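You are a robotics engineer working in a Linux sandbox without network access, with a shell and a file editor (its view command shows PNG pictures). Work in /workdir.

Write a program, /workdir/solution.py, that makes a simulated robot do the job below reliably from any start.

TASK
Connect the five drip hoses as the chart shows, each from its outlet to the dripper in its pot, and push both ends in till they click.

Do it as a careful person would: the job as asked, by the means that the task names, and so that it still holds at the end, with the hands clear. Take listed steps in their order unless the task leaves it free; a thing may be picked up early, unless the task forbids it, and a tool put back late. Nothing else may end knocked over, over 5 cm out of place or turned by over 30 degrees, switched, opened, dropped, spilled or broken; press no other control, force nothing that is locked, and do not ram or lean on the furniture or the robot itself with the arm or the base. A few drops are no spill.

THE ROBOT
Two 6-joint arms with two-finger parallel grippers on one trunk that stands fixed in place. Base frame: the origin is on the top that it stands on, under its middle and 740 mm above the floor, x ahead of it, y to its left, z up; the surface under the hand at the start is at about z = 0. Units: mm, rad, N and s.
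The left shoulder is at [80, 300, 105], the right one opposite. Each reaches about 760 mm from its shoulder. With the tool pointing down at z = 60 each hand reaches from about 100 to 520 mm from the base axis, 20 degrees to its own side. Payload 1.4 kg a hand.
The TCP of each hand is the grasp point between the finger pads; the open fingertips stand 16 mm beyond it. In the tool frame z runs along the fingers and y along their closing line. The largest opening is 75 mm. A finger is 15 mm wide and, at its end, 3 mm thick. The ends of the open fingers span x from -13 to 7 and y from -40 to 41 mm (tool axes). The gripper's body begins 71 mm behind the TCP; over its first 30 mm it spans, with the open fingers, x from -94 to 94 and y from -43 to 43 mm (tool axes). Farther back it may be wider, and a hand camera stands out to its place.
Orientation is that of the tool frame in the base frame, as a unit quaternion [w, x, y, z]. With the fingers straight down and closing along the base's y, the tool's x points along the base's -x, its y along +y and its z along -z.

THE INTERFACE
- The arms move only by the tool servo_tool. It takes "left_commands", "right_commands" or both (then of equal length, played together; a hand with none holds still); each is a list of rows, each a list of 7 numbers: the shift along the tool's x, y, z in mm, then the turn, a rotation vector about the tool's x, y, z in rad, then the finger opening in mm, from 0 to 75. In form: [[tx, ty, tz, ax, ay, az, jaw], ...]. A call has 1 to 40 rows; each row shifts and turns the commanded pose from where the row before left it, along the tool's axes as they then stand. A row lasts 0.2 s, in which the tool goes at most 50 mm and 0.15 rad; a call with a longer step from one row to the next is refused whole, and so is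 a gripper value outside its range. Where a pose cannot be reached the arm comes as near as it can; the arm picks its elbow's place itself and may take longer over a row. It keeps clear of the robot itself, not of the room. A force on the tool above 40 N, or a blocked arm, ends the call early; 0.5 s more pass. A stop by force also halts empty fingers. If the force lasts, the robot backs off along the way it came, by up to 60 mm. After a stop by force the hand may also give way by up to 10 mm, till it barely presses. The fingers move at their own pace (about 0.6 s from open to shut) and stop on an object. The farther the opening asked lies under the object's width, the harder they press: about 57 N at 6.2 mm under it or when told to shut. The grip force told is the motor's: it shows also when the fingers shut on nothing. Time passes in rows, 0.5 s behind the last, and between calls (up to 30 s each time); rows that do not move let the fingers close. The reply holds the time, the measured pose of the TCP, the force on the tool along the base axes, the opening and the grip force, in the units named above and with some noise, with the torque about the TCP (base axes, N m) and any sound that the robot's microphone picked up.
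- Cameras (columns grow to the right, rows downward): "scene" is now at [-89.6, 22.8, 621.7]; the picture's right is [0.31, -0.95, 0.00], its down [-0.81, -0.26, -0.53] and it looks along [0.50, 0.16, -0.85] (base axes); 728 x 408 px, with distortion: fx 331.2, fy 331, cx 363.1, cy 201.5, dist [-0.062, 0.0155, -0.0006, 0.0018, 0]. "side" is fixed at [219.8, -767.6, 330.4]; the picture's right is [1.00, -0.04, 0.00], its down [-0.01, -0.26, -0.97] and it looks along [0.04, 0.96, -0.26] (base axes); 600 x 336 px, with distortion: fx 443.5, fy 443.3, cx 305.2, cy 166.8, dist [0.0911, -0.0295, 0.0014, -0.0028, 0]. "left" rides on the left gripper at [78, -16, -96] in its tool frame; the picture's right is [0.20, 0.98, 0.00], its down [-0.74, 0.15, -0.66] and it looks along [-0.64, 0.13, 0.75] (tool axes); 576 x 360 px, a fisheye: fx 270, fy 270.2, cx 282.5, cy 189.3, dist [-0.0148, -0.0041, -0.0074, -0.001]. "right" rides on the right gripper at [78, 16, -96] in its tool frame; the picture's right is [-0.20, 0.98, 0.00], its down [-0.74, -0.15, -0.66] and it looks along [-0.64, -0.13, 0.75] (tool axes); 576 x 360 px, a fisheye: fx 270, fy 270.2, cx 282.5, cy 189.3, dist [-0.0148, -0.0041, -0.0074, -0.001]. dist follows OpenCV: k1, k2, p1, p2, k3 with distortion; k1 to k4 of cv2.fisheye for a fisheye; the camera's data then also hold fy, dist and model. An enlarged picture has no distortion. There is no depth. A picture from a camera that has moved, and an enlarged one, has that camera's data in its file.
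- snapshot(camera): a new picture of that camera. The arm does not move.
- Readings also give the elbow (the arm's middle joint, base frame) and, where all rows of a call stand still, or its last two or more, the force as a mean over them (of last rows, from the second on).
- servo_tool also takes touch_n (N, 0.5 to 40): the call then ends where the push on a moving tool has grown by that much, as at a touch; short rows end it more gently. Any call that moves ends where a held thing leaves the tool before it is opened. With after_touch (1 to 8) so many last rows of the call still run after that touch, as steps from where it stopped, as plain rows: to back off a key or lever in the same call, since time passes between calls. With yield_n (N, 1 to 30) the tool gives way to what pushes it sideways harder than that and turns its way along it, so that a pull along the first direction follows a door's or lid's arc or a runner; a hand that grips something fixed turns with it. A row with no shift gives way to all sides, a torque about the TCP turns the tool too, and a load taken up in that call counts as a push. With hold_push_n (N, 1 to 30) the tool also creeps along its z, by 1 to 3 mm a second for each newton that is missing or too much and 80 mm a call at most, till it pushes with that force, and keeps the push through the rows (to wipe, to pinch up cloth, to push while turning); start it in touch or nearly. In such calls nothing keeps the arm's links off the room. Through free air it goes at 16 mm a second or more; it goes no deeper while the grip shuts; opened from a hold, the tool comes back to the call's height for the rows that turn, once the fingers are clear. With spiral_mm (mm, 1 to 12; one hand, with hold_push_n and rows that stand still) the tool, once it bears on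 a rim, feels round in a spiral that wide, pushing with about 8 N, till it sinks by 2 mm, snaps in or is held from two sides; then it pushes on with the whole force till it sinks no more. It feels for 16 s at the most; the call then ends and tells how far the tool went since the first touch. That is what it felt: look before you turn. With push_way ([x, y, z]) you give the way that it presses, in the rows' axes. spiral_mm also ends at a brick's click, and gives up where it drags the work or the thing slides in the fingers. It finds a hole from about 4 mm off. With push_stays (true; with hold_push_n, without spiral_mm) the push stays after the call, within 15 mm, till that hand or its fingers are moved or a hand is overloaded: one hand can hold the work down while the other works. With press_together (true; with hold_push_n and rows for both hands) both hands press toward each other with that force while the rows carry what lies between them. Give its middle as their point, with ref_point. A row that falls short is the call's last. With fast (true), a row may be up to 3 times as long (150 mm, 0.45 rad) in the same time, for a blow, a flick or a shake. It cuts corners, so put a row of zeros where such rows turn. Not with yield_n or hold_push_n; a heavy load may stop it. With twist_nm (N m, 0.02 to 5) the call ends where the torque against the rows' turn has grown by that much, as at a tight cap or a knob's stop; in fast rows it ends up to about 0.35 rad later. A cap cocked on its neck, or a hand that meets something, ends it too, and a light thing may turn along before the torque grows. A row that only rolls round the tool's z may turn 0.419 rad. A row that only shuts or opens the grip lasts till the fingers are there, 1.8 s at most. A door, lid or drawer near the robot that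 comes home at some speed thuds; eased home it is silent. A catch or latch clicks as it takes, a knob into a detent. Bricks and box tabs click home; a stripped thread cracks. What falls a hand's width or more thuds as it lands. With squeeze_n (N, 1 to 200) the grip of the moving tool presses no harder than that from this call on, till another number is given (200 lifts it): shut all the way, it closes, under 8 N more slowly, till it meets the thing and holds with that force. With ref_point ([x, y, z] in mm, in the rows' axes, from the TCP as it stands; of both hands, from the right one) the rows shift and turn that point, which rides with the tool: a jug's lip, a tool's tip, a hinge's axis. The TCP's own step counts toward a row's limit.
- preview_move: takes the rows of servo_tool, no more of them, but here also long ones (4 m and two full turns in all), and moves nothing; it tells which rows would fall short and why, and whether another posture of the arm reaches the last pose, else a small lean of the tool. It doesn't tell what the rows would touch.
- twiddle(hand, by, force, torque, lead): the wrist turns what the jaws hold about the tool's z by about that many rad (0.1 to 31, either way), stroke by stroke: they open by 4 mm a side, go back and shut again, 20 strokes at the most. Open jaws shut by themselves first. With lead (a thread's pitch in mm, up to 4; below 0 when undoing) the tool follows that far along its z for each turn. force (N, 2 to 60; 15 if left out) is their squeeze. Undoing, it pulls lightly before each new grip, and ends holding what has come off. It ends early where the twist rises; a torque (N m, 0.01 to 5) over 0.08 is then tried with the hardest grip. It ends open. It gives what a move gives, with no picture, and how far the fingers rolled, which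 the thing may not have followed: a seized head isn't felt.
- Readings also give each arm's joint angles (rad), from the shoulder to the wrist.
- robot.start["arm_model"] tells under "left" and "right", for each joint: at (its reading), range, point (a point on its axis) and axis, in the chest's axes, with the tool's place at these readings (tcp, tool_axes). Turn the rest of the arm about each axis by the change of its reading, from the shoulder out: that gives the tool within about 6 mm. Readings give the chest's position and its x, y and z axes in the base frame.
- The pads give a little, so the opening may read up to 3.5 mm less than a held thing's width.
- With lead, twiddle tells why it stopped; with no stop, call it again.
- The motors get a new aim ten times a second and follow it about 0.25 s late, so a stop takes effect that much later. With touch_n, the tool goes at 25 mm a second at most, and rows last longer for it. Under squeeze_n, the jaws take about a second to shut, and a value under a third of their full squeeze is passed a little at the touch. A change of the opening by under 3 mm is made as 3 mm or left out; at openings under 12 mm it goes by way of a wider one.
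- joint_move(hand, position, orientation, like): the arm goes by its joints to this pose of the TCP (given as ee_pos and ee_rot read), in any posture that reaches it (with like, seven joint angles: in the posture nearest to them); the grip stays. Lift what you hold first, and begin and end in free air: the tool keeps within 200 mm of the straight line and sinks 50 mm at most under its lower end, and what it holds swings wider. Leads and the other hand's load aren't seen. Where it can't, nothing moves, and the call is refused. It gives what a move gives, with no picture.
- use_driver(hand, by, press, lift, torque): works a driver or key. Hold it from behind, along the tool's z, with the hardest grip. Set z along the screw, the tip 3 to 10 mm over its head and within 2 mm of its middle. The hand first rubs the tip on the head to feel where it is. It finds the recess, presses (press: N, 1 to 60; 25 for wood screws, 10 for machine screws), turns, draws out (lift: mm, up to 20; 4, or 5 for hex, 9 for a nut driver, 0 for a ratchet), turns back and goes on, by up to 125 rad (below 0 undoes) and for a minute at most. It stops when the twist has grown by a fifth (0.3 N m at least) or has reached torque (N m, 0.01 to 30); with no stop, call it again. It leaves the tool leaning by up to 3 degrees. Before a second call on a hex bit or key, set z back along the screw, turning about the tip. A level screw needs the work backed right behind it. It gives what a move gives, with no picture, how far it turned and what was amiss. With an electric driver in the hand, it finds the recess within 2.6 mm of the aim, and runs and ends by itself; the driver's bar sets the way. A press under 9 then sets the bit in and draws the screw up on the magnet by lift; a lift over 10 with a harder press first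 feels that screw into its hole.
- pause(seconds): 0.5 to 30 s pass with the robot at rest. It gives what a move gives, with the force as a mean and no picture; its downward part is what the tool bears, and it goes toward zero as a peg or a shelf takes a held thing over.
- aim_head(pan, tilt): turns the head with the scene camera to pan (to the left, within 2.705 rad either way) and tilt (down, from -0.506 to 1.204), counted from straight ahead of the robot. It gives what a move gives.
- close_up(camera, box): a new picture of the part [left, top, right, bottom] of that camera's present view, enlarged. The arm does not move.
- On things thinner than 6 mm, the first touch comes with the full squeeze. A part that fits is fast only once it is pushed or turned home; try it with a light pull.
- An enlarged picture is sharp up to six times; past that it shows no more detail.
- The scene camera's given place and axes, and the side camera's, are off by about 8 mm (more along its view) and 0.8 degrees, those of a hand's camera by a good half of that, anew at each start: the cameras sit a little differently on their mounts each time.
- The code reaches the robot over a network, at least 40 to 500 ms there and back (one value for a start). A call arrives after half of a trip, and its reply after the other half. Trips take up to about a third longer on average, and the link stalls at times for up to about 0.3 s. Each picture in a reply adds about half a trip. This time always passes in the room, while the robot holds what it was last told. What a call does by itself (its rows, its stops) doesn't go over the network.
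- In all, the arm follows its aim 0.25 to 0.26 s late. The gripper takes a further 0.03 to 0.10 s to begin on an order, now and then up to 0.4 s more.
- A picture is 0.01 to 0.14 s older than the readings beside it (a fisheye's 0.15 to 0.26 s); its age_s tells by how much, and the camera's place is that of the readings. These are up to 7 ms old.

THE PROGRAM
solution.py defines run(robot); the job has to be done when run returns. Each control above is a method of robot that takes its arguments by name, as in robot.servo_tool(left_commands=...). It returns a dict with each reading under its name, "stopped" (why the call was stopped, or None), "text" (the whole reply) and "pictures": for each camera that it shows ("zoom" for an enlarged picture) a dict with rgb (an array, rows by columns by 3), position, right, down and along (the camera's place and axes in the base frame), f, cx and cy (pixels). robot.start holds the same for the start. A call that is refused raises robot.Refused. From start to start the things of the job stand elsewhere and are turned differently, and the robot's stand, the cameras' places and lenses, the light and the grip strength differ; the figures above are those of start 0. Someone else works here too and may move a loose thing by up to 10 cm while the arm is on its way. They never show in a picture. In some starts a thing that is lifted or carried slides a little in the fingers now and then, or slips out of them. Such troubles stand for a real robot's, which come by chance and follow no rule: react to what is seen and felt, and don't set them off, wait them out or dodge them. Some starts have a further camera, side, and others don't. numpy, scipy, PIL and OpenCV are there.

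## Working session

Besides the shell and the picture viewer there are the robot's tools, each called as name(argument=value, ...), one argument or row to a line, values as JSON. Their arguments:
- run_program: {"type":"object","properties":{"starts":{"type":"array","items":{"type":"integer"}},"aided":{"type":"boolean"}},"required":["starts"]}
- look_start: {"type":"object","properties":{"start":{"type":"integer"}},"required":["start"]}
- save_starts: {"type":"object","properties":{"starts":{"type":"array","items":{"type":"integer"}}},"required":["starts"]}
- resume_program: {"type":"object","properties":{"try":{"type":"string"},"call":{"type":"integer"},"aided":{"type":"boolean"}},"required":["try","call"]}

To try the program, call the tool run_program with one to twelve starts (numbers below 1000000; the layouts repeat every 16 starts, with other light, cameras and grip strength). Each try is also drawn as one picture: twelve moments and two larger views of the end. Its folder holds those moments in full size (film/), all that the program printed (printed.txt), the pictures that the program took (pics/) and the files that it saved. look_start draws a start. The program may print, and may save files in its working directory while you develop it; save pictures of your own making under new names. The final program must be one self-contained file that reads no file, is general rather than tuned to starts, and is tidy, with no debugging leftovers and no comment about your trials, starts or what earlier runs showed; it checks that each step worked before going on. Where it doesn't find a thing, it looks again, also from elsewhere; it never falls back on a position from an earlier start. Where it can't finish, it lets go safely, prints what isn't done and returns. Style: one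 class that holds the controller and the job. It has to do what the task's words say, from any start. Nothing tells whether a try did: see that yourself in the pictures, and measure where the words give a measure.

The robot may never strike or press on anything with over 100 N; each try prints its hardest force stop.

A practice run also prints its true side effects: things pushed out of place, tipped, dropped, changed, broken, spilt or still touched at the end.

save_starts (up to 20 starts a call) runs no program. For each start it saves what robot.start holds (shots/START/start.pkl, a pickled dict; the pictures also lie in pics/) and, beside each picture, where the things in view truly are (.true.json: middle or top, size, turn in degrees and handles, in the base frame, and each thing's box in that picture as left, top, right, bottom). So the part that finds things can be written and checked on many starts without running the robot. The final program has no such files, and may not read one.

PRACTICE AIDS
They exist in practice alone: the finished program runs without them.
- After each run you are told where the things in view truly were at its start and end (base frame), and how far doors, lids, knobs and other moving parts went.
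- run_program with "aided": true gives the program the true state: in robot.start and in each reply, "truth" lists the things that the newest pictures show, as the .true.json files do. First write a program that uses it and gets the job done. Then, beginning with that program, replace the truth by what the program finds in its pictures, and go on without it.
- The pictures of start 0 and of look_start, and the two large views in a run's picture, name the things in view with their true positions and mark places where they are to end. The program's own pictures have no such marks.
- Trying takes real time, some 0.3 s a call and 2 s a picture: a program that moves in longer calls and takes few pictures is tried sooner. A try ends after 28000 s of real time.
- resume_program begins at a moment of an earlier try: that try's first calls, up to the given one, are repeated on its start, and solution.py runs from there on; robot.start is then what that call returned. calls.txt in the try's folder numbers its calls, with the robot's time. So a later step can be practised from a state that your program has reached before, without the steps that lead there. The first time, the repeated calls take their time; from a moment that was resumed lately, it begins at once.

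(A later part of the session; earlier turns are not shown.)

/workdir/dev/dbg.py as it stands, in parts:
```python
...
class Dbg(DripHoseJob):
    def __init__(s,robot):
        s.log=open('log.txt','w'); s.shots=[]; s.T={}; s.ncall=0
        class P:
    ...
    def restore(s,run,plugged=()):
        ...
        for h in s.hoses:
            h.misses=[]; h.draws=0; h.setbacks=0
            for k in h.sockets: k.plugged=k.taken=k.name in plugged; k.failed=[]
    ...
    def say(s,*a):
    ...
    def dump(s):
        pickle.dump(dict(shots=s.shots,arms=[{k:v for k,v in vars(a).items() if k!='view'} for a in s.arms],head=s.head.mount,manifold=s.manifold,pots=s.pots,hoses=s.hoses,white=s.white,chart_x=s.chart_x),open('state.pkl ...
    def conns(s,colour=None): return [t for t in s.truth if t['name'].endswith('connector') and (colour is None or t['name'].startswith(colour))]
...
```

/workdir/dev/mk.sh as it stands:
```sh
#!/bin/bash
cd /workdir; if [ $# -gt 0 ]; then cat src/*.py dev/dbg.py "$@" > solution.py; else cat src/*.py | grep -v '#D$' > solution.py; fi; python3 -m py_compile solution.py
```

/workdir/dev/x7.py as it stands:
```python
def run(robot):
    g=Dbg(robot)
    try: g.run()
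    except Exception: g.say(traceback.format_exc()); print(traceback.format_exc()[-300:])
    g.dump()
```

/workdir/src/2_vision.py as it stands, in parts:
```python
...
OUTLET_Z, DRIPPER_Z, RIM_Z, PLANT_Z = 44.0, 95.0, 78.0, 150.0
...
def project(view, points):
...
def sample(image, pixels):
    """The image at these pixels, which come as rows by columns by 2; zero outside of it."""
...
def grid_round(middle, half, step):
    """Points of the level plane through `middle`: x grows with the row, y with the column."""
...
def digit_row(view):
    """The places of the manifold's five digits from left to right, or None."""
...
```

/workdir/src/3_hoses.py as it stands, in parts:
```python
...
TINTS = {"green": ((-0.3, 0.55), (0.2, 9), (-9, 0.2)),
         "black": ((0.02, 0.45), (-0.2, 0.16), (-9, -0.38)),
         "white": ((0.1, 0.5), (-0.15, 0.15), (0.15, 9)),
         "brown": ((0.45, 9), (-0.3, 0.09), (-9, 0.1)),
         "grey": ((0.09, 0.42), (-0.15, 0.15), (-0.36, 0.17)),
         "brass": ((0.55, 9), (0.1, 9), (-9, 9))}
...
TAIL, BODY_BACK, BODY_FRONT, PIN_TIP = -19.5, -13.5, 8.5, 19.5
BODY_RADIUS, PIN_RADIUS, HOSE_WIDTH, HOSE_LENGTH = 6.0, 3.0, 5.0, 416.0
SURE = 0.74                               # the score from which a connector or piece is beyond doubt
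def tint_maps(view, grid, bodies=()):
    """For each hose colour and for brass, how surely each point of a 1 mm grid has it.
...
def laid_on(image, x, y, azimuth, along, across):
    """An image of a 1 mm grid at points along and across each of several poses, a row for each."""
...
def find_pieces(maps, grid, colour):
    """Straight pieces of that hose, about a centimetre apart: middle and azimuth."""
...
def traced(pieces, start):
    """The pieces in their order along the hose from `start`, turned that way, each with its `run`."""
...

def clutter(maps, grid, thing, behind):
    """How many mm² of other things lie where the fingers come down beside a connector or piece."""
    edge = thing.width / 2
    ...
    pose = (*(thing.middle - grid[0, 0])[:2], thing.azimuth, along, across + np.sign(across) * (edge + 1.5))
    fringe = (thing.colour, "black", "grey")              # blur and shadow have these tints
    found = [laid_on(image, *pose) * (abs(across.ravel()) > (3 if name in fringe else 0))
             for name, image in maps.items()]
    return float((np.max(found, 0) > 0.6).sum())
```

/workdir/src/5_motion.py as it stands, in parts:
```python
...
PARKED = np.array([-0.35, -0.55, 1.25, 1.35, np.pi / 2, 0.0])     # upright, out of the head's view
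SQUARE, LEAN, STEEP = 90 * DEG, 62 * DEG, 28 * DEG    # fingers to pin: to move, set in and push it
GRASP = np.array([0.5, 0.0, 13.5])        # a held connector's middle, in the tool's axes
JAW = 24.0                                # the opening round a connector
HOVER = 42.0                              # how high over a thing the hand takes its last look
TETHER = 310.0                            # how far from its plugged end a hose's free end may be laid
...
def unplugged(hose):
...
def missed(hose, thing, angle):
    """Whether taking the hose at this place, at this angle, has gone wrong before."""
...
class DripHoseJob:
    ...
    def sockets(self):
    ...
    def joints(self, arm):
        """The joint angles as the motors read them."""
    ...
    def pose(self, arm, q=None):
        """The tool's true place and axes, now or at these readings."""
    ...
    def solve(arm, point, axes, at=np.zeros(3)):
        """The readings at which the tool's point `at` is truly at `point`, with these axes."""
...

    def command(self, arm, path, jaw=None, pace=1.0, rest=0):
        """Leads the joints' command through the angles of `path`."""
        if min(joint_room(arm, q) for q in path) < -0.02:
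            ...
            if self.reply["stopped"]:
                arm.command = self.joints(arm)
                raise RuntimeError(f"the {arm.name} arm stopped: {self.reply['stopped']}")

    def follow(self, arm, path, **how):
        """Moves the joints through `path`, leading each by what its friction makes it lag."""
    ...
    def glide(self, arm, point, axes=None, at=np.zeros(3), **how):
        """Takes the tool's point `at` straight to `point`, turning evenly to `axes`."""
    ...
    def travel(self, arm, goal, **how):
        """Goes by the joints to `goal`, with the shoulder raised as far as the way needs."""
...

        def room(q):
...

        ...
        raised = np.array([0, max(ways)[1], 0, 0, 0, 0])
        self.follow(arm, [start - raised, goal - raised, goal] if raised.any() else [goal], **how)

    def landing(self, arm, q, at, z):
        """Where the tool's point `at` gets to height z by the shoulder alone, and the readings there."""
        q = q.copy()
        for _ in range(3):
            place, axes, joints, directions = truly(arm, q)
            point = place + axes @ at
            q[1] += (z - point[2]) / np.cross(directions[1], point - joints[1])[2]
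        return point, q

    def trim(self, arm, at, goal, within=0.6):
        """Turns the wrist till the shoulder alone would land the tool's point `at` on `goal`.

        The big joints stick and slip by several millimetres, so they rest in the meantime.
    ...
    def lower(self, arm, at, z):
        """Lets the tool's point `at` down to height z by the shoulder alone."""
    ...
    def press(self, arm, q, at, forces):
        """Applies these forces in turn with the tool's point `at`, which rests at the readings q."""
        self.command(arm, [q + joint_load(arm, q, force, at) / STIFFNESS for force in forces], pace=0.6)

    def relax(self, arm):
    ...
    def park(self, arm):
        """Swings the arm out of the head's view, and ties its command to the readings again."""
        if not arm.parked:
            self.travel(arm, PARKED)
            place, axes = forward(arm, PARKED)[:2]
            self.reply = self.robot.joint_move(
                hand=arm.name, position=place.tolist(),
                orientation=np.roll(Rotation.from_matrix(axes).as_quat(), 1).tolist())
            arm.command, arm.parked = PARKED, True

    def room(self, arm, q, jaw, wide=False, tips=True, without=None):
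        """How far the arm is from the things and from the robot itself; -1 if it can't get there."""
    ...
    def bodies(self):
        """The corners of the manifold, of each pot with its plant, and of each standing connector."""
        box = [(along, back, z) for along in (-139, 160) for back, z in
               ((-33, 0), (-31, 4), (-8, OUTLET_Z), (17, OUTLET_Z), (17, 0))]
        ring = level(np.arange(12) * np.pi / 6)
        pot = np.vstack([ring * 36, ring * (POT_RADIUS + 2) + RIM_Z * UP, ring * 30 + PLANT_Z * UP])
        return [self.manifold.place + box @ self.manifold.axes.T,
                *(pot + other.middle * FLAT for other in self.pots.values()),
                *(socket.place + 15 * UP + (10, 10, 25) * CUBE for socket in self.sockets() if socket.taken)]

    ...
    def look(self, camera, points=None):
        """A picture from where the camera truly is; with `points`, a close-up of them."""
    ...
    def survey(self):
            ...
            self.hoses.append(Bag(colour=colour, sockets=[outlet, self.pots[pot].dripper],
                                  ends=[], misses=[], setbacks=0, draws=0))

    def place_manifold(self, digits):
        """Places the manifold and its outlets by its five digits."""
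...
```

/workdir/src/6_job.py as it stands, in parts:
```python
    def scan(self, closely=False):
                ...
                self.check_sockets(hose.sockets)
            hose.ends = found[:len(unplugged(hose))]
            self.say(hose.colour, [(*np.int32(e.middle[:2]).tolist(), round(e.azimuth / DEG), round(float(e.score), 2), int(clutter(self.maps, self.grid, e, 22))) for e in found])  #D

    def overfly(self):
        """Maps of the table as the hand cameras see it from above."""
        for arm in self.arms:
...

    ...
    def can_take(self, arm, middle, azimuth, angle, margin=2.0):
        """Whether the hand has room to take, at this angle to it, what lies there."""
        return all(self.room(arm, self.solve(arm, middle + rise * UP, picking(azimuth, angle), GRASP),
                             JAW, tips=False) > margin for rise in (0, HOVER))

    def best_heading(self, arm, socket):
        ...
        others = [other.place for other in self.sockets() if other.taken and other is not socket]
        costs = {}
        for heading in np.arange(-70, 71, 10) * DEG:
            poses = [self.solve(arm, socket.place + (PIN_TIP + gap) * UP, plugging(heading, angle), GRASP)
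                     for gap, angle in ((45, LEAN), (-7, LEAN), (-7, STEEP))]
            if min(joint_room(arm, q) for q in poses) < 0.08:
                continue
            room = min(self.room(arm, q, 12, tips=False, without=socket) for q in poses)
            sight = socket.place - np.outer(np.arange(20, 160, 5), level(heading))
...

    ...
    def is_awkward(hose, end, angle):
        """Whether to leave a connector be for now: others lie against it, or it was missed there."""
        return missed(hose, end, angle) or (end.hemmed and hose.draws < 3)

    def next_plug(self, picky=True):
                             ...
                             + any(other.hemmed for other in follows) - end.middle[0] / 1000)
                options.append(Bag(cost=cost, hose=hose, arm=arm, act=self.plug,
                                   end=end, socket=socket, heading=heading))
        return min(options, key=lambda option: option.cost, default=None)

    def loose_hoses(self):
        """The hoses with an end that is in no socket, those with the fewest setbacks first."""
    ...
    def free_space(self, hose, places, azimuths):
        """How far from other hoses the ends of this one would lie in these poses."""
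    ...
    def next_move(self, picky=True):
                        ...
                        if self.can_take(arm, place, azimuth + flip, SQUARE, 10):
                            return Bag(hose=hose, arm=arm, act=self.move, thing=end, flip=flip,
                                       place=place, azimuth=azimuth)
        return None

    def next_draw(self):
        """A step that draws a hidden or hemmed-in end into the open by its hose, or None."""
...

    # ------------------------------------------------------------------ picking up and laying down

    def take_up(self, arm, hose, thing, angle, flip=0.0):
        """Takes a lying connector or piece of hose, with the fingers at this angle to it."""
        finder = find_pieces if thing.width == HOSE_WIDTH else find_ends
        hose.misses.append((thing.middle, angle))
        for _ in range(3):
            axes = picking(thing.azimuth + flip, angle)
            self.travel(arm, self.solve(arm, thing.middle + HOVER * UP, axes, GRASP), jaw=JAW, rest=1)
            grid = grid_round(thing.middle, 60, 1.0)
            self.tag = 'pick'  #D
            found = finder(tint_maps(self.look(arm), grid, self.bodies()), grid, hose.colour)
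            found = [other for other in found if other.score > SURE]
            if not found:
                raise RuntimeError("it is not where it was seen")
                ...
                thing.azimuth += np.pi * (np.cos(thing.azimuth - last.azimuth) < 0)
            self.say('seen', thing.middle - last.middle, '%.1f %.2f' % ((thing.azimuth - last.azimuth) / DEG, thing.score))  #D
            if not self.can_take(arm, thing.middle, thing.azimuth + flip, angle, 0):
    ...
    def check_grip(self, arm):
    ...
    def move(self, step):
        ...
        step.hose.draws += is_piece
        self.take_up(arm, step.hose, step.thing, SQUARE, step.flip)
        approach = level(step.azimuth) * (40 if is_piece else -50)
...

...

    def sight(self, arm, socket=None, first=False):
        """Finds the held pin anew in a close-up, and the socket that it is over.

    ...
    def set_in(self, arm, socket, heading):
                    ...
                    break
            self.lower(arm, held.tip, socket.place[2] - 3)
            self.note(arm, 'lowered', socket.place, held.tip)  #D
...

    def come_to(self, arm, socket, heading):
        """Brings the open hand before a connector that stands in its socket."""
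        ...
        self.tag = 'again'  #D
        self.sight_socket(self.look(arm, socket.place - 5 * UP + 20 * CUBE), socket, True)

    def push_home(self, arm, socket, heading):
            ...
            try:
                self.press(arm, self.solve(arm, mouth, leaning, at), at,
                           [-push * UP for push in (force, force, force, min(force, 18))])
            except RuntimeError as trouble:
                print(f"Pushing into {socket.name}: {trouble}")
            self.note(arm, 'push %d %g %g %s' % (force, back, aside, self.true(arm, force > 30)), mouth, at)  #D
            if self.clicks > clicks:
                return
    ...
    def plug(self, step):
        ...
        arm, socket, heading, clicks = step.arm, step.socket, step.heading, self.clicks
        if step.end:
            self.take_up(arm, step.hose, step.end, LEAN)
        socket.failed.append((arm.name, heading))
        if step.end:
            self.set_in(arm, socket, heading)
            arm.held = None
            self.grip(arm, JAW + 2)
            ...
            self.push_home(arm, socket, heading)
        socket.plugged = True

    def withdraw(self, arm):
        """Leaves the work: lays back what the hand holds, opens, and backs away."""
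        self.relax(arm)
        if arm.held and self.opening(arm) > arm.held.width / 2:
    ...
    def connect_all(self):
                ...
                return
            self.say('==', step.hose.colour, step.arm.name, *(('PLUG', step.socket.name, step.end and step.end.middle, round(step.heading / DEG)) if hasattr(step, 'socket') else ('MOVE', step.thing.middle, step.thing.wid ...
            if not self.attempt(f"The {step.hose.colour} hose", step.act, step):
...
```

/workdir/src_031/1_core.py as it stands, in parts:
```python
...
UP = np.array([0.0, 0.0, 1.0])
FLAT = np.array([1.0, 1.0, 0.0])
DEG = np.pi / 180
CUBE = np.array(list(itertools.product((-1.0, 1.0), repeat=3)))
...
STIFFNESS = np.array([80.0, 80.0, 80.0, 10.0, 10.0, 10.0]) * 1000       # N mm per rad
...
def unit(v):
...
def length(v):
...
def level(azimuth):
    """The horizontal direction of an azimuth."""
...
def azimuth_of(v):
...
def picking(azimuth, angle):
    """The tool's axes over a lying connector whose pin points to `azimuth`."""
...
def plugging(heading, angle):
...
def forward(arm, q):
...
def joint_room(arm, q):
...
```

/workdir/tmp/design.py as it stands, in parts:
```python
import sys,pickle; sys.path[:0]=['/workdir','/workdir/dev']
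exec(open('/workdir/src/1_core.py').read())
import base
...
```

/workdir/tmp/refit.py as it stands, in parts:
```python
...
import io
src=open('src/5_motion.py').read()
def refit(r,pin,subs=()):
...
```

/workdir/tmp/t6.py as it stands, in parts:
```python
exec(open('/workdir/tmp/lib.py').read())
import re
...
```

View /workdir/tmp/a.png

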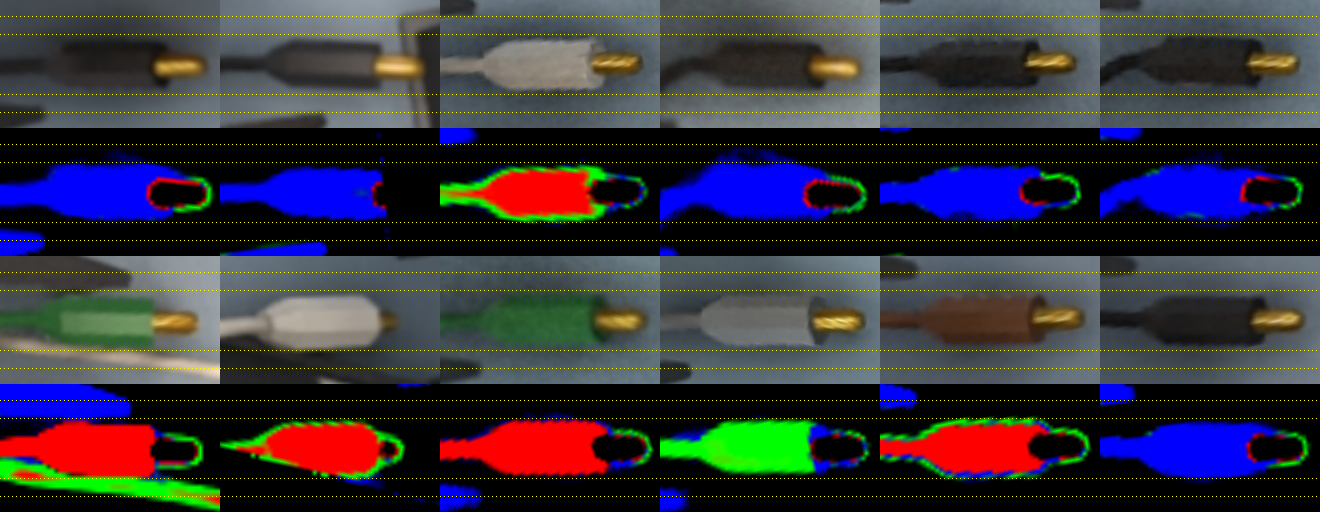

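```bash
cd /workdir && cp -r src src_042 && python3 - <<'P'
def sub(f,a,b,n=1):
    s=open(f).read(); assert s.count(a)>=1,(f,a); assert n==0 or s.count(a)==n,(s.count(a),a); open(f,'w').write(s.replace(a,b))
M='src/5_motion.py'; J='src/6_job.py'; H='src/3_hoses.py'
sub(M,'''JAW = 24.0                                # the opening round a connector
''','''JAW, WIDE_JAW = 24.0, 44.0                # the openings to go round a connector, and to look past it
''')
sub(M,'''    def command(self, arm, path, jaw=None, pace=1.0, rest=0):
        """Leads the joints' command through the angles of `path`."""''','''    def command(self, arm, path, jaw=None, pace=1.0, rest=0, may_stop=False):
        """Leads the joints' command through the angles of `path`."""''')
sub(M,'''                arm.command = self.joints(arm)
                raise RuntimeError''','''                arm.command = self.joints(arm)
                if may_stop:
                    return
                raise RuntimeError''')
sub(M,'''        self.command(arm, [q + joint_load(arm, q, force, at) / STIFFNESS for force in forces], pace=0.6)
''','''        path = [q + joint_load(arm, q, force, at) / STIFFNESS for force in forces]
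        self.command(arm, path, pace=0.6, may_stop=True)
''')
sub(M,'''if raised.any() else [goal], **how)
''','''if raised.any() else [goal], **how)
        self.strays.append(round(length(self.pose(arm)[0] - self.pose(arm, goal)[0]), 1))  #D
        if length(self.pose(arm)[0] - self.pose(arm, goal)[0]) > 12:
            self.say('NOTE stray', self.joints(arm) - goal, self.strays[-1])  #D
            self.tie(arm, goal)

    def tie(self, arm, q):
        """Sets the command outright to q, close by: the rows only ever shift it, so it may stray."""
        place, axes = forward(arm, q)[:2]
        self.reply = self.robot.joint_move(
            hand=arm.name, position=place.tolist(), like=np.insert(q, 2, 0).tolist(),
            orientation=np.roll(Rotation.from_matrix(axes).as_quat(), 1).tolist())
        arm.command = q
''')
sub(M,'''        """Swings the arm out of the head's view, and ties its command to the readings again."""
        if not arm.parked:
            self.travel(arm, PARKED)
            place, axes = forward(arm, PARKED)[:2]
            self.reply = self.robot.joint_move(
                hand=arm.name, position=place.tolist(),
                orientation=np.roll(Rotation.from_matrix(axes).as_quat(), 1).tolist())
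            arm.command, arm.parked = PARKED, True
''','''        """Swings the arm out of the head's view."""
        if not arm.parked:
            self.travel(arm, PARKED)
            self.tie(arm, PARKED)
            arm.parked = True
''')
sub(M,'''ends=[], misses=[], setbacks=0, draws=0))''','''ends=[], snag=self.manifold.place, misses=[], setbacks=0, draws=0))''')
sub(H,'''def clutter(maps, grid, thing, behind):
    """How many mm² of other things lie where the fingers come down beside a connector or piece."""''','''def clutter(maps, grid, thing, behind, halo=("black", "grey")):
    """How many mm² of other things lie where the fingers come down beside a connector or piece.

    Its own colour, and the tints of a `halo` of blur and shadow, count only farther out.
    """''')
sub(H,'''    fringe = (thing.colour, "black", "grey")              # blur and shadow have these tints
    found = [laid_on(image, *pose) * (abs(across.ravel()) > (3 if name in fringe else 0))
''','''    found = [laid_on(image, *pose) * (abs(across.ravel()) > 3 * (name in (thing.colour, *halo)))
''')
sub(J,'''            hose.ends = found[:len(unplugged(hose))]
''','''            hose.ends = found[:len(unplugged(hose))]
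            if hose.snag is not None:
                hose.snag = self.find_snag(hose)
                self.say('NOTE snag', hose.colour, hose.snag) if hose.snag is not None else 0  #D
''')
sub(J,'''    def overfly(self):''','''    def find_snag(self, hose):
        """The deepest place where this hose runs in under the manifold, or None."""
        snags = {}
        for piece in find_pieces(self.maps, self.grid, hose.colour) if len(unplugged(hose)) == 2 else ():
            for point in piece.middle + np.outer((-45, 45), level(piece.azimuth)):
                along, back, _ = (point - self.manifold.place) @ self.manifold.axes
                if abs(along) < 137 and -28 < back < 15:
                    snags[back] = point
        return snags[max(snags)] if snags else None

    def overfly(self):''')
sub(J,'''        return all(self.room(arm, self.solve(arm, middle + rise * UP, picking(azimuth, angle), GRASP),
                             JAW, tips=False) > margin for rise in (0, HOVER))
''','''        return all(self.room(arm, self.solve(arm, middle + rise * UP, picking(azimuth, angle), GRASP),
                             jaw, tips=False) > margin for rise, jaw in ((0, JAW), (HOVER, WIDE_JAW)))
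''')
sub(J,'''            poses = [self.solve(arm, socket.place + (PIN_TIP + gap) * UP, plugging(heading, angle), GRASP)
                     for gap, angle in ((45, LEAN), (-7, LEAN), (-7, STEEP))]
            if min(joint_room(arm, q) for q in poses) < 0.08:
                continue
''','''            poses, spare = ([self.solve(arm, place + (PIN_TIP + gap) * UP, plugging(heading, angle), GRASP)
                             for gap, angle in ((45, LEAN), (-7, LEAN), (-7, STEEP))]
                            for place in (socket.place, socket.place + 12 * outward))
            if min(joint_room(arm, q) for q in poses + spare) < 0.08:
                continue
''')
sub(J,'''        costs = {}
        for heading in np.arange(-70''','''        costs, outward = {}, unit((socket.place - arm.base) * FLAT)
        for heading in np.arange(-70''')
sub(J,'''        """Whether to leave a connector be for now: others lie against it, or it was missed there."""
        return missed(hose, end, angle) or (end.hemmed and hose.draws < 3)
''','''        """Whether to leave a connector be for now: it was missed there, or it isn't free."""
        return missed(hose, end, angle) or ((end.hemmed or hose.snag is not None) and hose.draws < 3)
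''')
sub(J,'''Bag(cost=cost, hose=hose, arm=arm, act=self.plug,
                                   end=end''','''Bag(cost=cost, hose=hose, arm=arm, act=self.plug, picky=picky,
                                   thing=end''')
sub(J,'''                            return Bag(hose=hose, arm=arm, act=self.move, thing=end, flip=flip,
                                       place=place, azimuth=azimuth)''','''                            return Bag(hose=hose, arm=arm, act=self.move, picky=picky, thing=end,
                                       flip=flip, place=place, azimuth=azimuth)''')
s=open(J).read()
a=s.index('    def next_draw'); b=s.index('    # ------------------------------------------------------------------ picking up')
s=s[:a]+'''    def handles(self, hose):
        """Pieces to draw this hose by, each turned to the place of what is to come free."""
        pieces = find_pieces(self.maps, self.grid, hose.colour)
        if hose.snag is not None:
            for piece in sorted(pieces, key=lambda piece: abs(length(piece.middle - hose.snag) - 85)):
                piece.azimuth += np.pi * (level(piece.azimuth) @ (hose.snag - piece.middle) < 0)
                yield piece, hose.snag
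        elif pieces:
            roots = ([socket.place for socket in hose.sockets if socket.plugged]
                     or [thing.middle for thing in hose.ends or pieces])
            for piece in traced(pieces, roots[hose.draws % len(roots)])[::-1]:
                yield piece, piece.middle + np.clip(HOSE_LENGTH - piece.run, 50, 150) * level(piece.azimuth)

    def next_draw(self):
        """A step that draws a hose into the open where it is snagged, hemmed in or hidden, or None."""
        for hose in self.loose_hoses():
            fixed = [socket.place for socket in hose.sockets if socket.plugged]
            for piece, stuck in self.handles(hose):
                if (clutter(self.maps, self.grid, piece, 9) > 8 or missed(hose, piece, SQUARE)
                        or any(length(piece.middle - end.middle) < 35 for end in hose.ends)):
                    continue
                beyond = length(stuck - piece.middle)
                places = self.grid[90:250:15, 290:-290:15].reshape(-1, 3)
                trailing, drawn = azimuth_of((stuck - places).T), length(places - stuck) - beyond
                free = self.free_space(hose, places + beyond * level(trailing), trailing)
                costs = abs(drawn - 120) / 30 + (0.15 * np.maximum(30 - free, 0) if hose.snag is None
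                                                 else 3 * abs(trailing))
                usable = [i for i in np.argsort(costs) if drawn[i] > 40
                          and all(length(places[i] - place) < piece.run for place in fixed)]
                grips = self.grips(piece)
                for i, (arm, flip) in itertools.product(usable[:60], grips):
                    if self.can_take(arm, places[i], trailing[i] + flip, SQUARE, 10):
                        return Bag(hose=hose, arm=arm, act=self.move, picky=False, thing=piece,
                                   flip=flip, place=places[i], azimuth=trailing[i])
        return None

'''+s[b:]
open(J,'w').write(s)
sub(J,'''    def take_up(self, arm, hose, thing, angle, flip=0.0):
        """Takes a lying connector or piece of hose, with the fingers at this angle to it."""
''','''    def take_up(self, step, angle, flip=0.0):
        """Takes the step's lying connector or piece of hose, with the fingers at this angle to it."""
        arm, hose, thing = step.arm, step.hose, step.thing
''')
sub(J,'''jaw=JAW, rest=1)
            grid = grid_round(thing.middle, 60, 1.0)
            self.tag = 'pick'  #D
            found = finder(tint_maps(self.look(arm), grid, self.bodies()), grid, hose.colour)
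            found = [other for other in found if other.score > SURE]
''','''jaw=WIDE_JAW, rest=1)
            grid = grid_round(thing.middle, 60, 1.0)
            self.tag = 'pick'  #D
            maps = tint_maps(self.look(arm), grid, self.bodies())
            found = [other for other in finder(maps, grid, hose.colour) if other.score > SURE
                     or (thing.score > SURE and length(other.middle - thing.middle) < 10)]
''')
sub(J,"(thing.azimuth - last.azimuth) / DEG, thing.score))  #D","(thing.azimuth - last.azimuth) / DEG, thing.score), 'clutter', clutter(maps, grid, thing, 22, ()))  #D")
sub(J,'''        axes = picking(thing.azimuth + flip, angle)
        arm.way_out = [50 * UP]
        self.glide(arm, thing.middle + 14 * UP, axes, GRASP, pace=0.5)
''','''        if step.picky and clutter(maps, grid, thing, 22, halo=()) > 30:
            raise RuntimeError("something lies against it")
        axes = picking(thing.azimuth + flip, angle)
        arm.way_out = [50 * UP]
        self.glide(arm, thing.middle + 14 * UP, axes, GRASP, jaw=JAW, pace=0.5, rest=1)
''')
sub(J,"self.take_up(arm, step.hose, step.thing, SQUARE, step.flip)","self.take_up(step, SQUARE, step.flip)")
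sub(J,'''        if step.end:
            self.take_up(arm, step.hose, step.end, LEAN)
        socket.failed.append((arm.name, heading))
        if step.end:''','''        if step.thing:
            self.take_up(step, LEAN)
        socket.failed.append((arm.name, heading))
        if step.thing:''')
sub(J,"step.end and step.end.middle","step.thing and step.thing.middle")
s=open(J).read()
a=s.index('    def sight(self'); b=s.index('    def come_to')
s=s[:a]+'''    def sight_pin(self, arm, view):
        """Finds the held pin anew in a close-up, and tells whether it showed.

        Distances along the view come from sizes and are less sure, so they are averaged.
        """
        self.check_grip(arm)
        held, (place, axes) = arm.held, self.pose(arm)
        tip, pin = place + axes @ held.tip, axes @ held.pin
        for slid in (0, 7, -6):
            across, along, way, score = fit_pin(view, tip + slid * pin, pin)
            self.say('pin', slid, across @ axes, along @ axes, '%.2f' % score)  #D
            if score > (0.42 if slid else 0.33):
                anew = slid or not held.seen or length(across) > 0.8
                held.tip = held.tip + (slid * pin + across + along * (1 if anew else 0.3)) @ axes
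                held.pin, held.seen = way @ axes, True
                return True
        return False

    def sight_socket(self, view, socket, first):
        """Corrects the socket's place by this close-up, and tells whether it showed."""
        if first:
            place, score = find_socket(view, socket.place, socket.height)
        else:
            across, along, score = fit_socket(view, socket.place, socket.height)
            place = socket.place + across + 0.6 * along
        self.say('socket', place - socket.place, '%.2f' % score)  #D
        if score > 0.3:
            socket.place = place
        return score > 0.3

    def sight(self, arm, socket, first=False):
        """Finds the held pin and the socket under it anew, and tells whether the socket showed."""
        place, axes = self.pose(arm)
        view = self.look(arm, np.vstack([place + axes @ (arm.held.tip - 4 * arm.held.pin) + 14 * CUBE,
                                         socket.place - 7 * UP + (20 if first else 14) * CUBE]))
        self.sight_pin(arm, view)
        return self.sight_socket(view, socket, first)

    def bring(self, arm, socket, heading):
        """Brings the held pin upright over the socket, and finds them both there."""
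        held, axes, ahead = arm.held, plugging(heading, LEAN), level(heading)
        held.pin, held.seen = np.array([np.sin(LEAN), 0, np.cos(LEAN)]), False
        held.tip = GRASP + PIN_TIP * held.pin
        place, now = self.pose(arm)
        self.tag = 'hand'  #D
        if not self.sight_pin(arm, self.look(arm, place + now @ held.tip + 17 * CUBE)):
            raise RuntimeError("its pin is not to be seen in the fingers")
        self.tag = 'set'  #D
        self.travel(arm, self.solve(arm, socket.place + 70 * UP - 60 * ahead, axes, held.tip))
        self.check_grip(arm)
        arm.way_out = [25 * UP, 140 * UP - 30 * ahead, 140 * UP - 110 * ahead]     # clear of the plants
        for height, aside in ((40, 0), (28, 14), (28, -14)):
            place = socket.place + height * UP + aside * np.cross(UP, ahead)
            self.glide(arm, place, axes, held.tip, pace=0.6, rest=1)
            if self.sight(arm, socket, first=True):
                return
        raise RuntimeError(f"{socket.name} is not to be seen")

    def set_in(self, arm, socket, heading):
        """Sets the held pin into the mouth of the socket, where it stands by itself."""
        held = arm.held
        for beyond in (-0.5, -0.5, -2.0, 1.0, -0.5, -3.5, 2.5, -0.5):
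            self.glide(arm, socket.place + 10 * UP, plugging(heading, LEAN), held.tip, pace=0.4, rest=1)
            for _ in range(3):
                self.sight(arm, socket)
                aim = socket.place + beyond * level(heading)
                miss = length(self.landing(arm, self.joints(arm), held.tip, aim[2])[0] - aim)
                self.trim(arm, held.tip, aim)
                if miss < 2.0:
                    break
'''+s[s.index('            self.lower(arm, held.tip, socket.place[2] - 3)'):]
open(J,'w').write(s)
sub(J,'''        self.sight_socket(self.look(arm, socket.place - 5 * UP + 20 * CUBE), socket, True)
''','''        if not self.sight_socket(self.look(arm, socket.place - 5 * UP + 20 * CUBE), socket, True):
            raise RuntimeError(f"{socket.name} is not to be seen")
''')
sub(J,'''            self.set_in(arm, socket, heading)
''','''            self.bring(arm, socket, heading)
            self.set_in(arm, socket, heading)
''')
sub(J,'''            try:
                self.press(arm, self.solve(arm, mouth, leaning, at), at,
                           [-push * UP for push in (force, force, force, min(force, 18))])
            except RuntimeError as trouble:
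                print(f"Pushing into {socket.name}: {trouble}")
''','''            q = self.solve(arm, mouth, leaning, at)
            if joint_room(arm, q) > 0.03:
                self.press(arm, q, at, [-push * UP for push in (force, force, force, min(force, 18))])
''')
sub(J,'''        socket.plugged = True

''','''        socket.plugged = True
        for hose in self.hoses:
            hose.misses = hose.misses if hose is step.hose else []

''')
sub('dev/dbg.py',"s.shots=[]; s.T={}","s.shots=[]; s.strays=[]; s.T={}")
sub('dev/dbg.py',"h.misses=[]; h.draws=0","h.misses=[]; h.snag=s.manifold.place; h.draws=0")
sub('dev/dbg.py',"pickle.dump(dict(shots=s.shots,","pickle.dump(dict(strays=s.strays,shots=s.shots,")
P
grep -n "def press" -A6 src/5_motion.py; grep -n '^5[5-9]\|^60' runs/042_start178/calls.txt
```

```text
208:    def press(self, arm, q, at, forces):
209-        """Applies these forces in turn with the tool's point `at`, which rests at the readings q."""
210-        path = [q + joint_load(arm, q, force, at) / STIFFNESS for force in forces]
211-        self.command(arm, path, pace=0.6, may_stop=True)
212-
213-    def relax(self, arm):
214-        """Takes all push off the joints."""
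55:55 81.6 s close_up
56:56 81.7 s close_up
57:57 81.8 s close_up
58:58 82.9 s close_up
59:59 83.0 s close_up
60:60 83.1 s close_up
```

```bash
cd /workdir && cat > dev/x10.py <<'P'
def run(robot):
    g=Dbg(robot); g.restore('042_start178'); g.manifold=None
    g.place_manifold(digit_row(g.look(g.head,np.array([318,71,0])+(110,220,0)*CUBE)))
    for k in g.outlets: k.place=k.place+0
    g.hoses=[h for h in g.hoses if h.colour=='black']; g.maxfail=3
    try: g.connect_all()
    except Exception: g.say(traceback.format_exc()); print(traceback.format_exc()[-300:])
    g.dump()
P
dev/mk.sh dev/x10.py
```

```text
(no output)
```

resume_program(
  try="042_start178",
  call=57,
  aided=true,
)

```text
start 178: the program ran to its end; ended at 221 s after 104 calls; force stops 0; side effects: none; picture: runs/045_start178/film.png
truly, at the start (base frame, mm): green drip hose middle [273.0, -61.0, 3.0]; green hose connector middle [276.0, 165.0, 6.0], turned -173.0 degrees; green hose connector middle [289.0, -287.0, 6.0], turned -174.0 degrees; black drip hose middle [292.0, 36.0, 3.0]; black hose connector middle [256.0, 257.0, 6.0], turned -177.0 degrees; black hose connector middle [328.0, -186.0, 6.0], turned -172.0 degrees; white drip hose middle [229.0, -59.0, 3.0]; white hose connector middle [200.0, 164.0, 6.0], turned -174.0 degrees; white hose connector middle [248.0, -283.0, 6.0], turned -172.0 degrees; brown drip hose middle [232.0, 95.0, 4.0]; brown hose connector middle [252.0, 320.0, 6.0], turned 174.0 degrees; brown hose connector middle [201.0, -128.0, 6.0], turned 177.0 degrees; grey drip hose middle [120.0, 84.0, 3.0]; grey hose connector middle [183.0, 301.0, 6.0], turned 163.0 degrees; grey hose connector middle [57.0, -134.0, 6.0],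 turned 163.0 degrees; red orchid pot middle [388.0, 339.0, 74.0], turned -90.0 degrees
truly, at the end (base frame, mm): green drip hose middle [221.0, -117.0, 4.0]; green hose connector middle [169.0, 43.0, 6.0], turned -45.0 degrees; green hose connector middle [291.0, -293.0, 6.0], turned 168.0 degrees; black drip hose middle [232.0, -125.0, 7.0]; black hose connector middle [185.0, -85.0, 6.0], turned 11.0 degrees; black hose connector middle [279.0, -115.0, 6.0], turned -144.0 degrees; white drip hose middle [218.0, -60.0, 3.0]; white hose connector middle [199.0, 164.0, 6.0], turned 174.0 degrees; white hose connector middle [248.0, -284.0, 6.0], turned -174.0 degrees; brown drip hose middle [239.0, -3.0, 8.0]; brown hose connector middle [243.0, 220.0, 6.0], turned 176.0 degrees; brown hose connector middle [293.0, -215.0, 6.0], turned -156.0 degrees; grey drip hose middle [120.0, 84.0, 3.0]; grey hose connector middle [183.0, 301.0, 6.0], turned 163.0 degrees; grey hose connector middle [57.0, -134.0, 6.0], turned 163.0 degrees; red orchid pot middle [388.0, 339.0, 74.0], turned -90.0 degrees
The black hose: something lies against it.
The black hose: something lies against it.
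The black hose: there is no room to take it.
^^^^^^^^^^^^^^^^^^^^^^^^^^^^^^^^^^^^^^^
  File "solution.py", line 1613, in say
    if a[0]=='==' and (s.nfail>=getattr(s,'maxfail',5) or s.nstep>20): raise KeyError('dev abort')
                                                                       ^^^^^^^^^^^^^^^^^^^^^^^^^^^
KeyError: 'dev abort'
```

```bash
cd /workdir && cut -c1-150 runs/045*/log.txt | grep -v 'down off\|shut off' | head -50; python3 - <<'P'
exec(open('/workdir/tmp/lib.py').read())
S=load_run('/workdir/runs/045_start178'); print(S['strays'])
L=[s for s in S['shots'] if s['tag']=='table']; ims=[]
for i in range(0,len(L)-2,3):
    gs=[grid_round(np.array([240,170.5*side,3]),(140,170),1) for side in (-1,1)]
    im=bgr(np.hstack([sample(sv(s).rgb,project(sv(s),g)) for s,g in zip(L[i+1:i+3],gs)])[::-1,::-1]); cv2.putText(im,str(L[i]['n']),(3,14),0,.5,(0,255,255),1); ims.append(im)
sheet(ims[:8],2)
P
```

```text
[6 83] digits [-0. -0.  0.]
[8 83] NOTE snag black [300.7  19.5   6. ]
[8 83] black [(324, -182, -80, 0.95, 0), (248, 258, 92, 0.94, 42)]
[8 83] == black left MOVE [283.   99.5   6. ] 5.0 [130.   54.5   6. ] -12
[10 90] seen [-10.4  -4.8   0. ] 5.0 0.80 clutter 67.0
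[12 92] seen [-1.  0.  0.] -5.0 0.67 clutter 88.0
[19 103] NOTE stray [-0.   0.  -0.  -0.1  0.1  0. ] 26.5
[30 116] digits [-32.9  11.    0. ]
[32 116] NOTE snag black [280.   18.8   6. ]
[32 116] black [(311, -155, -55, 0.95, 0), (219, 157, 42, 0.73, 123)]
[32 116] == black right MOVE [180.5  37.4   6. ] 5.0 [ 130.  -140.5    6. ] 47
[34 122] seen [-0. -0.  0.] 0.0 0.97 clutter 0.0
[42 134] NOTE stray [-0.   0.  -0.  -0.1  0.   0. ] 37.9
[53 147] digits [-10.7  -4.9   0. ]
[55 147] black [(130, 29, 77, 0.94, 74), (308, -151, -50, 0.9, 56)]
[55 147] == black right MOVE [196.7 -60.5   6. ] 5.0 [ 280.  -170.5    6. ] 108
[57 154] seen [0.3 0.  0. ] 0.0 0.86 clutter 43.0
[75 179] digits [ 4.2 -2.7  0. ]
[77 179] black [(276, -112, -52, 0.95, 18), (181, -83, 100, 0.92, 45)]
[77 179] == black right PLUG outlet 2 [181.3 -83.8   6. ] 10
[79 184] seen [-0.5  3.1  0. ] 1.0 0.82 clutter 43.0
[79 184] FAIL The black hose something lies against it
[84 192] digits [ 4.2 -2.7  0. ]
[86 192] black [(276, -112, -53, 0.94, 18), (181, -83, 101, 0.92, 44)]
[86 192] == black left MOVE [181.3 -83.8   6. ] 12.0 [215.  294.5   6. ] 76
[88 199] seen [-0.3  0.6  0. ] 1.0 1.04 clutter 63.0
[88 199] FAIL The black hose something lies against it
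[93 208] digits [ 4.2 -2.7  0. ]
[95 208] black [(276, -112, -52, 0.94, 18), (181, -83, 101, 0.92, 44)]
[95 208] == black right MOVE [206.6 -51.2   6. ] 5.0 [ 280.  -155.5    6. ] 105
[97 213] seen [ 0.6 -0.3  0. ] -10.0 0.73 clutter 65.0
[97 213] FAIL The black hose there is no room to take it
[102 220] digits [ 4.2 -2.7  0. ]
[104 220] black [(276, -112, -52, 0.95, 18), (181, -83, 100, 0.9, 48)]
[104 220] == black left MOVE [213.7  22.5   6. ] 5.0 [280.  -80.5   6. ] 113
[104 220] Traceback (most recent call last):
  File "solution.py", line 1634, in run
    try: g.connect_all()
         ~~~~~~~~~~~~~^^
  File "solution.py", line 1550, in connect_all
    self.say('==', step.hose.colour, step.arm.name, *(('PLUG', step.socket.name, step.thing and step.thing.middle, round(step.heading / DEG)) if hasat
    ~~~~~~~~^^^^^^^^^^^^^^^^^^^^^^^^^^^^^^^^^^^^^^^^^^^^^^^^^^^^^^^^^^^^^^^^^^^^^^^^^^^^^^^^^^^^^^^^^^^^^^^^^^^^^^^^^^^^^^^^^^^^^^^^^^^^^^^^^^^^^^^^^^
  File "solution.py", line 1613, in say
    if a[0]=='==' and (s.nfail>=getattr(s,'maxfail',5) or s.nstep>20): raise KeyError('dev abort')
                                                                       ^^^^^^^^^^^^^^^^^^^^^^^^^^^
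KeyError: 'dev abort'

[np.float64(3.3), np.float64(1.7), np.float64(26.5), np.float64(4.0), np.float64(3.9), np.float64(37.9), np.float64(5.2), np.float64(3.2), np.float64(4.2), np.float64(3.0), np.float64(3.1), np.float64(3.0), np.float64(2.5), np.float64(5.3), np.float64(1.5), np.float64(3.3)]
```

View /workdir/tmp/a.png

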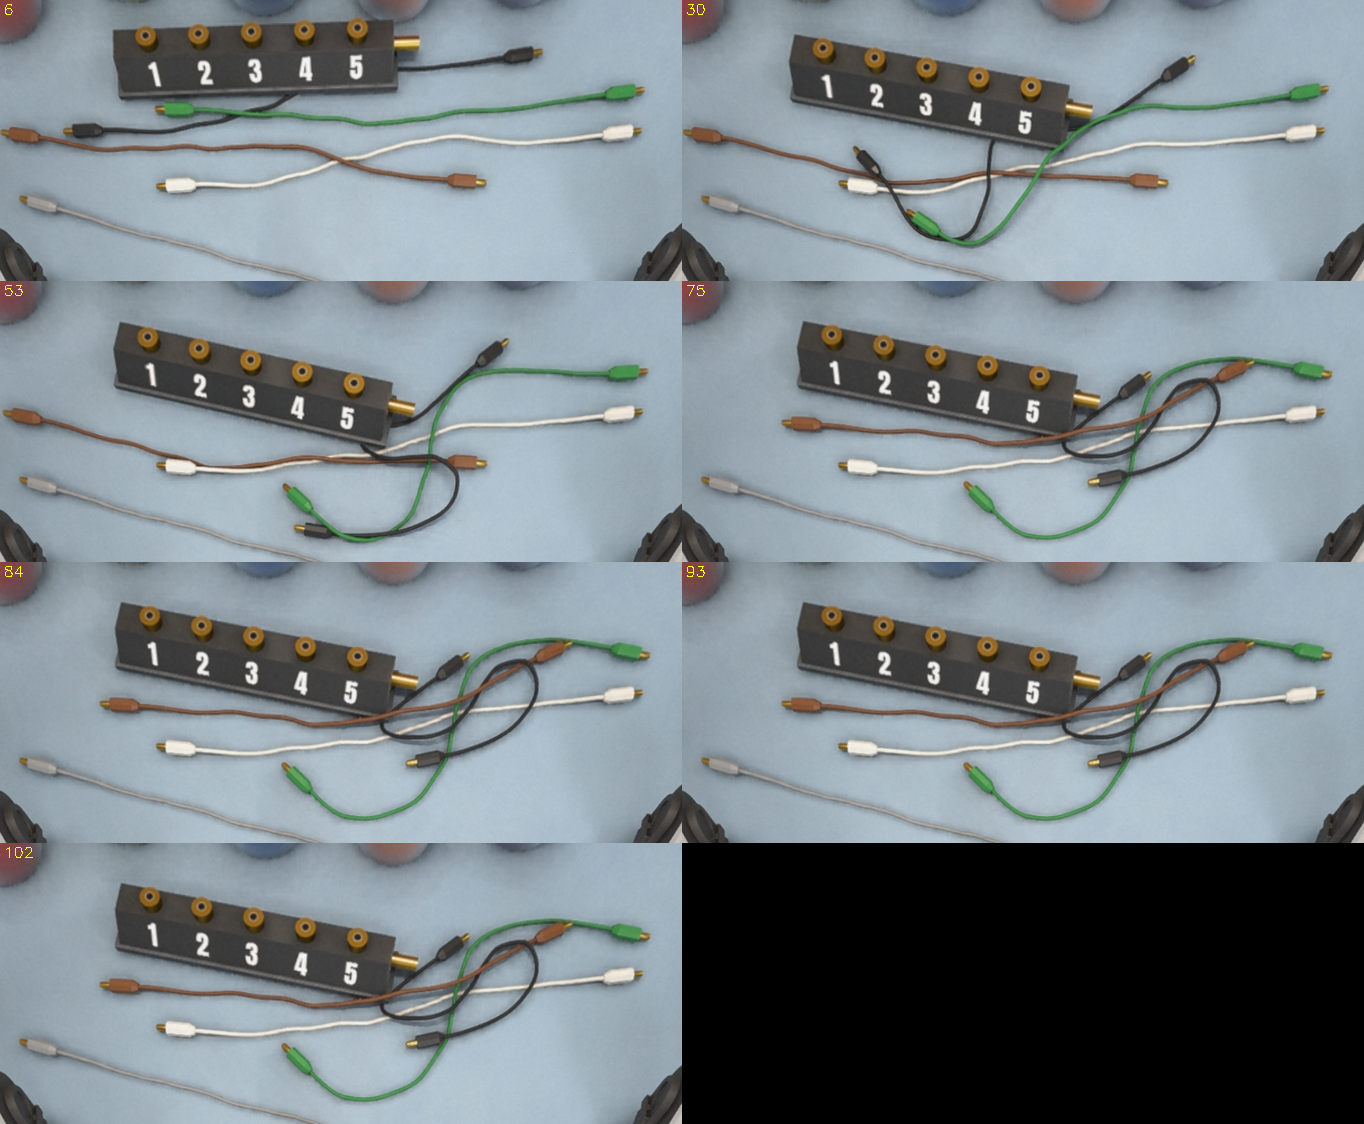

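```bash
cd /workdir && cat > tmp/sub.py <<'P'
def sub(f,a,b,n=1):
    s=open(f).read(); assert s.count(a)>=1,(f,a); assert n==0 or s.count(a)==n,(s.count(a),a); open(f,'w').write(s.replace(a,b))
C='/workdir/src/1_core.py'; V='/workdir/src/2_vision.py'; M='/workdir/src/5_motion.py'; J='/workdir/src/6_job.py'; H='/workdir/src/3_hoses.py'; O='/workdir/src/4_outlines.py'
P
python3 - <<'P'
exec(open('/workdir/tmp/sub.py').read())
sub(M,'''        box = [(along, back, z) for along in (-139, 160) for back, z in
               ((-33, 0), (-31, 4), (-8, OUTLET_Z), (17, OUTLET_Z), (17, 0))]
''','''        box = [(along, back, z) for along in (-141, 141) for back, z in
               ((-33, 0), (-31, 4), (-8, OUTLET_Z), (17, OUTLET_Z), (17, 0))]
        inlet = (-150, 3, 20) + (14, 9, 9) * CUBE
''')
sub(M,'''        return [self.manifold.place + box @ self.manifold.axes.T,
''','''        return [*(self.manifold.place + part @ self.manifold.axes.T for part in (box, inlet)),
''')
P
python3 - <<'P'
exec(open('/workdir/tmp/lib.py').read())
ims=[]
for r in ('042_start178','042_start179'):
    S=load_run('/workdir/runs/'+r); g=job_of(S)
    for k in g.sockets(): k.taken=False
    s=[s for s in S['shots'] if s['tag']=='table'][0]; v=sv(s); g.place_manifold(digit_row(v)); im=bgr(v); print(g.manifold.axes)
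    for b in g.bodies()[:2]: cv2.polylines(im,[cv2.convexHull(np.int32(project(v,b)))],True,(0,0,255))
    ims.append(im)
sheet(ims,2)
P
```

```text
[[ 0.03  1.    0.  ]
 [-1.    0.03  0.  ]
 [ 0.   -0.    1.  ]]
[[ 0.06  1.    0.  ]
 [-1.    0.06  0.  ]
 [ 0.   -0.    1.  ]]
```

View /workdir/tmp/a.png

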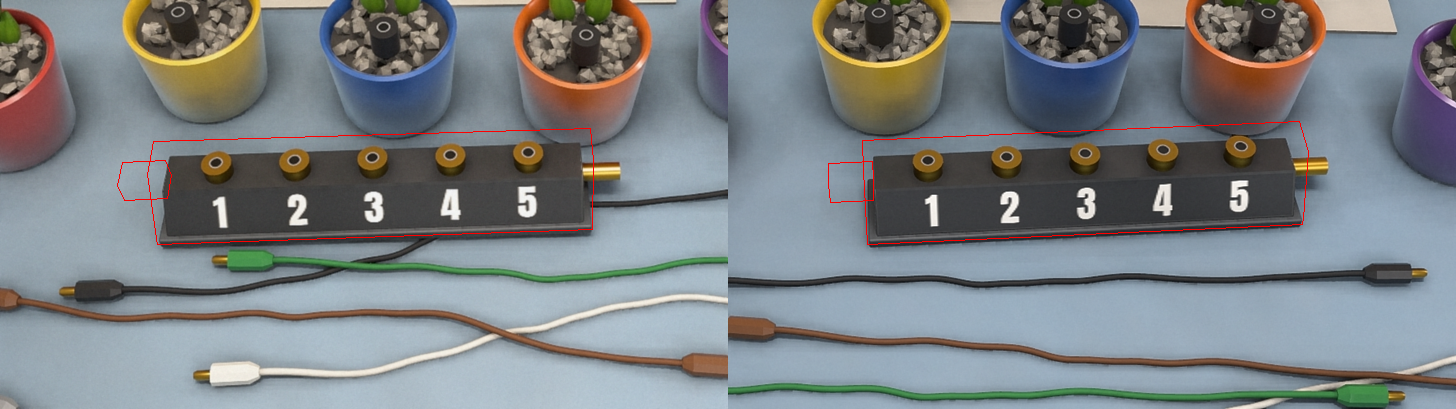

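```bash
cd /workdir && python3 - <<'P'
exec(open('/workdir/tmp/sub.py').read())
sub(M,"inlet = (-150, 3, 20) + (14, 9, 9) * CUBE","inlet = (148, 3, 20) + (13, 9, 9) * CUBE")
sub(M,"for along in (-141, 141) for back, z in\n               ((-33, 0), (-31, 4)","for along in (-140, 140) for back, z in\n               ((-34, 0), (-32, 4)")
sub(J,"if abs(along) < 137 and -28 < back < 15:","if abs(along) < 137 and -30 < back < 15:")
P
python3 - <<'P'
exec(open('/workdir/tmp/lib.py').read())
for r in ('042_start177','042_start178','042_start179','042_start181','041_start109','041_start126'):
    S=load_run('/workdir/runs/'+r); g=job_of(S)
    for k in g.sockets(): k.taken=k.plugged=False
    L=[s for s in S['shots'] if s['tag']=='table'][:3]; g.place_manifold(digit_row(sv(L[0])))
    grids=[grid_round(np.array([270,245.5*side,BODY_RADIUS]),(230,245),1.0) for side in (-1,1)]
    hv=[tint_maps(sv(s),gr,g.bodies()) for s,gr in zip(L[1:],grids)]; g.grid=np.hstack(grids); g.maps={n:np.hstack([h[n] for h in hv]) for n in TINTS}
    t=time.time(); print(r,[(h.colour,g.find_snag(h)) for h in g.hoses if g.find_snag(h) is not None],time.time()-t)
P
sed -i "s/print(out\[1:\], '\\\\nend',n,t0,'ring',ring)/print(out[1:], '\\\\nend',n,t0,'ring',max(ring.split() or ['']))/" tmp/sum.sh; tail -4 tmp/sum.sh; dev/mk.sh dev/x7.py
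```

```text
042_start177 [('black', array([ 397.79, -146.14,    6.  ]))] 0.6646533012390137
042_start178 [('black', array([309.66, -29.5 ,   6.  ]))] 0.7046551704406738
042_start179 [] 0.5235555171966553
042_start181 [] 0.4909818172454834
041_start109 [] 0.5011439323425293
041_start126 [] 0.5024764537811279
    elif t.startswith(('FAIL','!!','Trace','NOTE')): out+=' [%s] '%m[1]+t.replace('servo_tool stopped in row','row').replace('; the commanded pose is now the measured one','')[:110]
print(out[1:], '\nend',n,t0,'ring',max(ring.split() or ['']))
P
done
```

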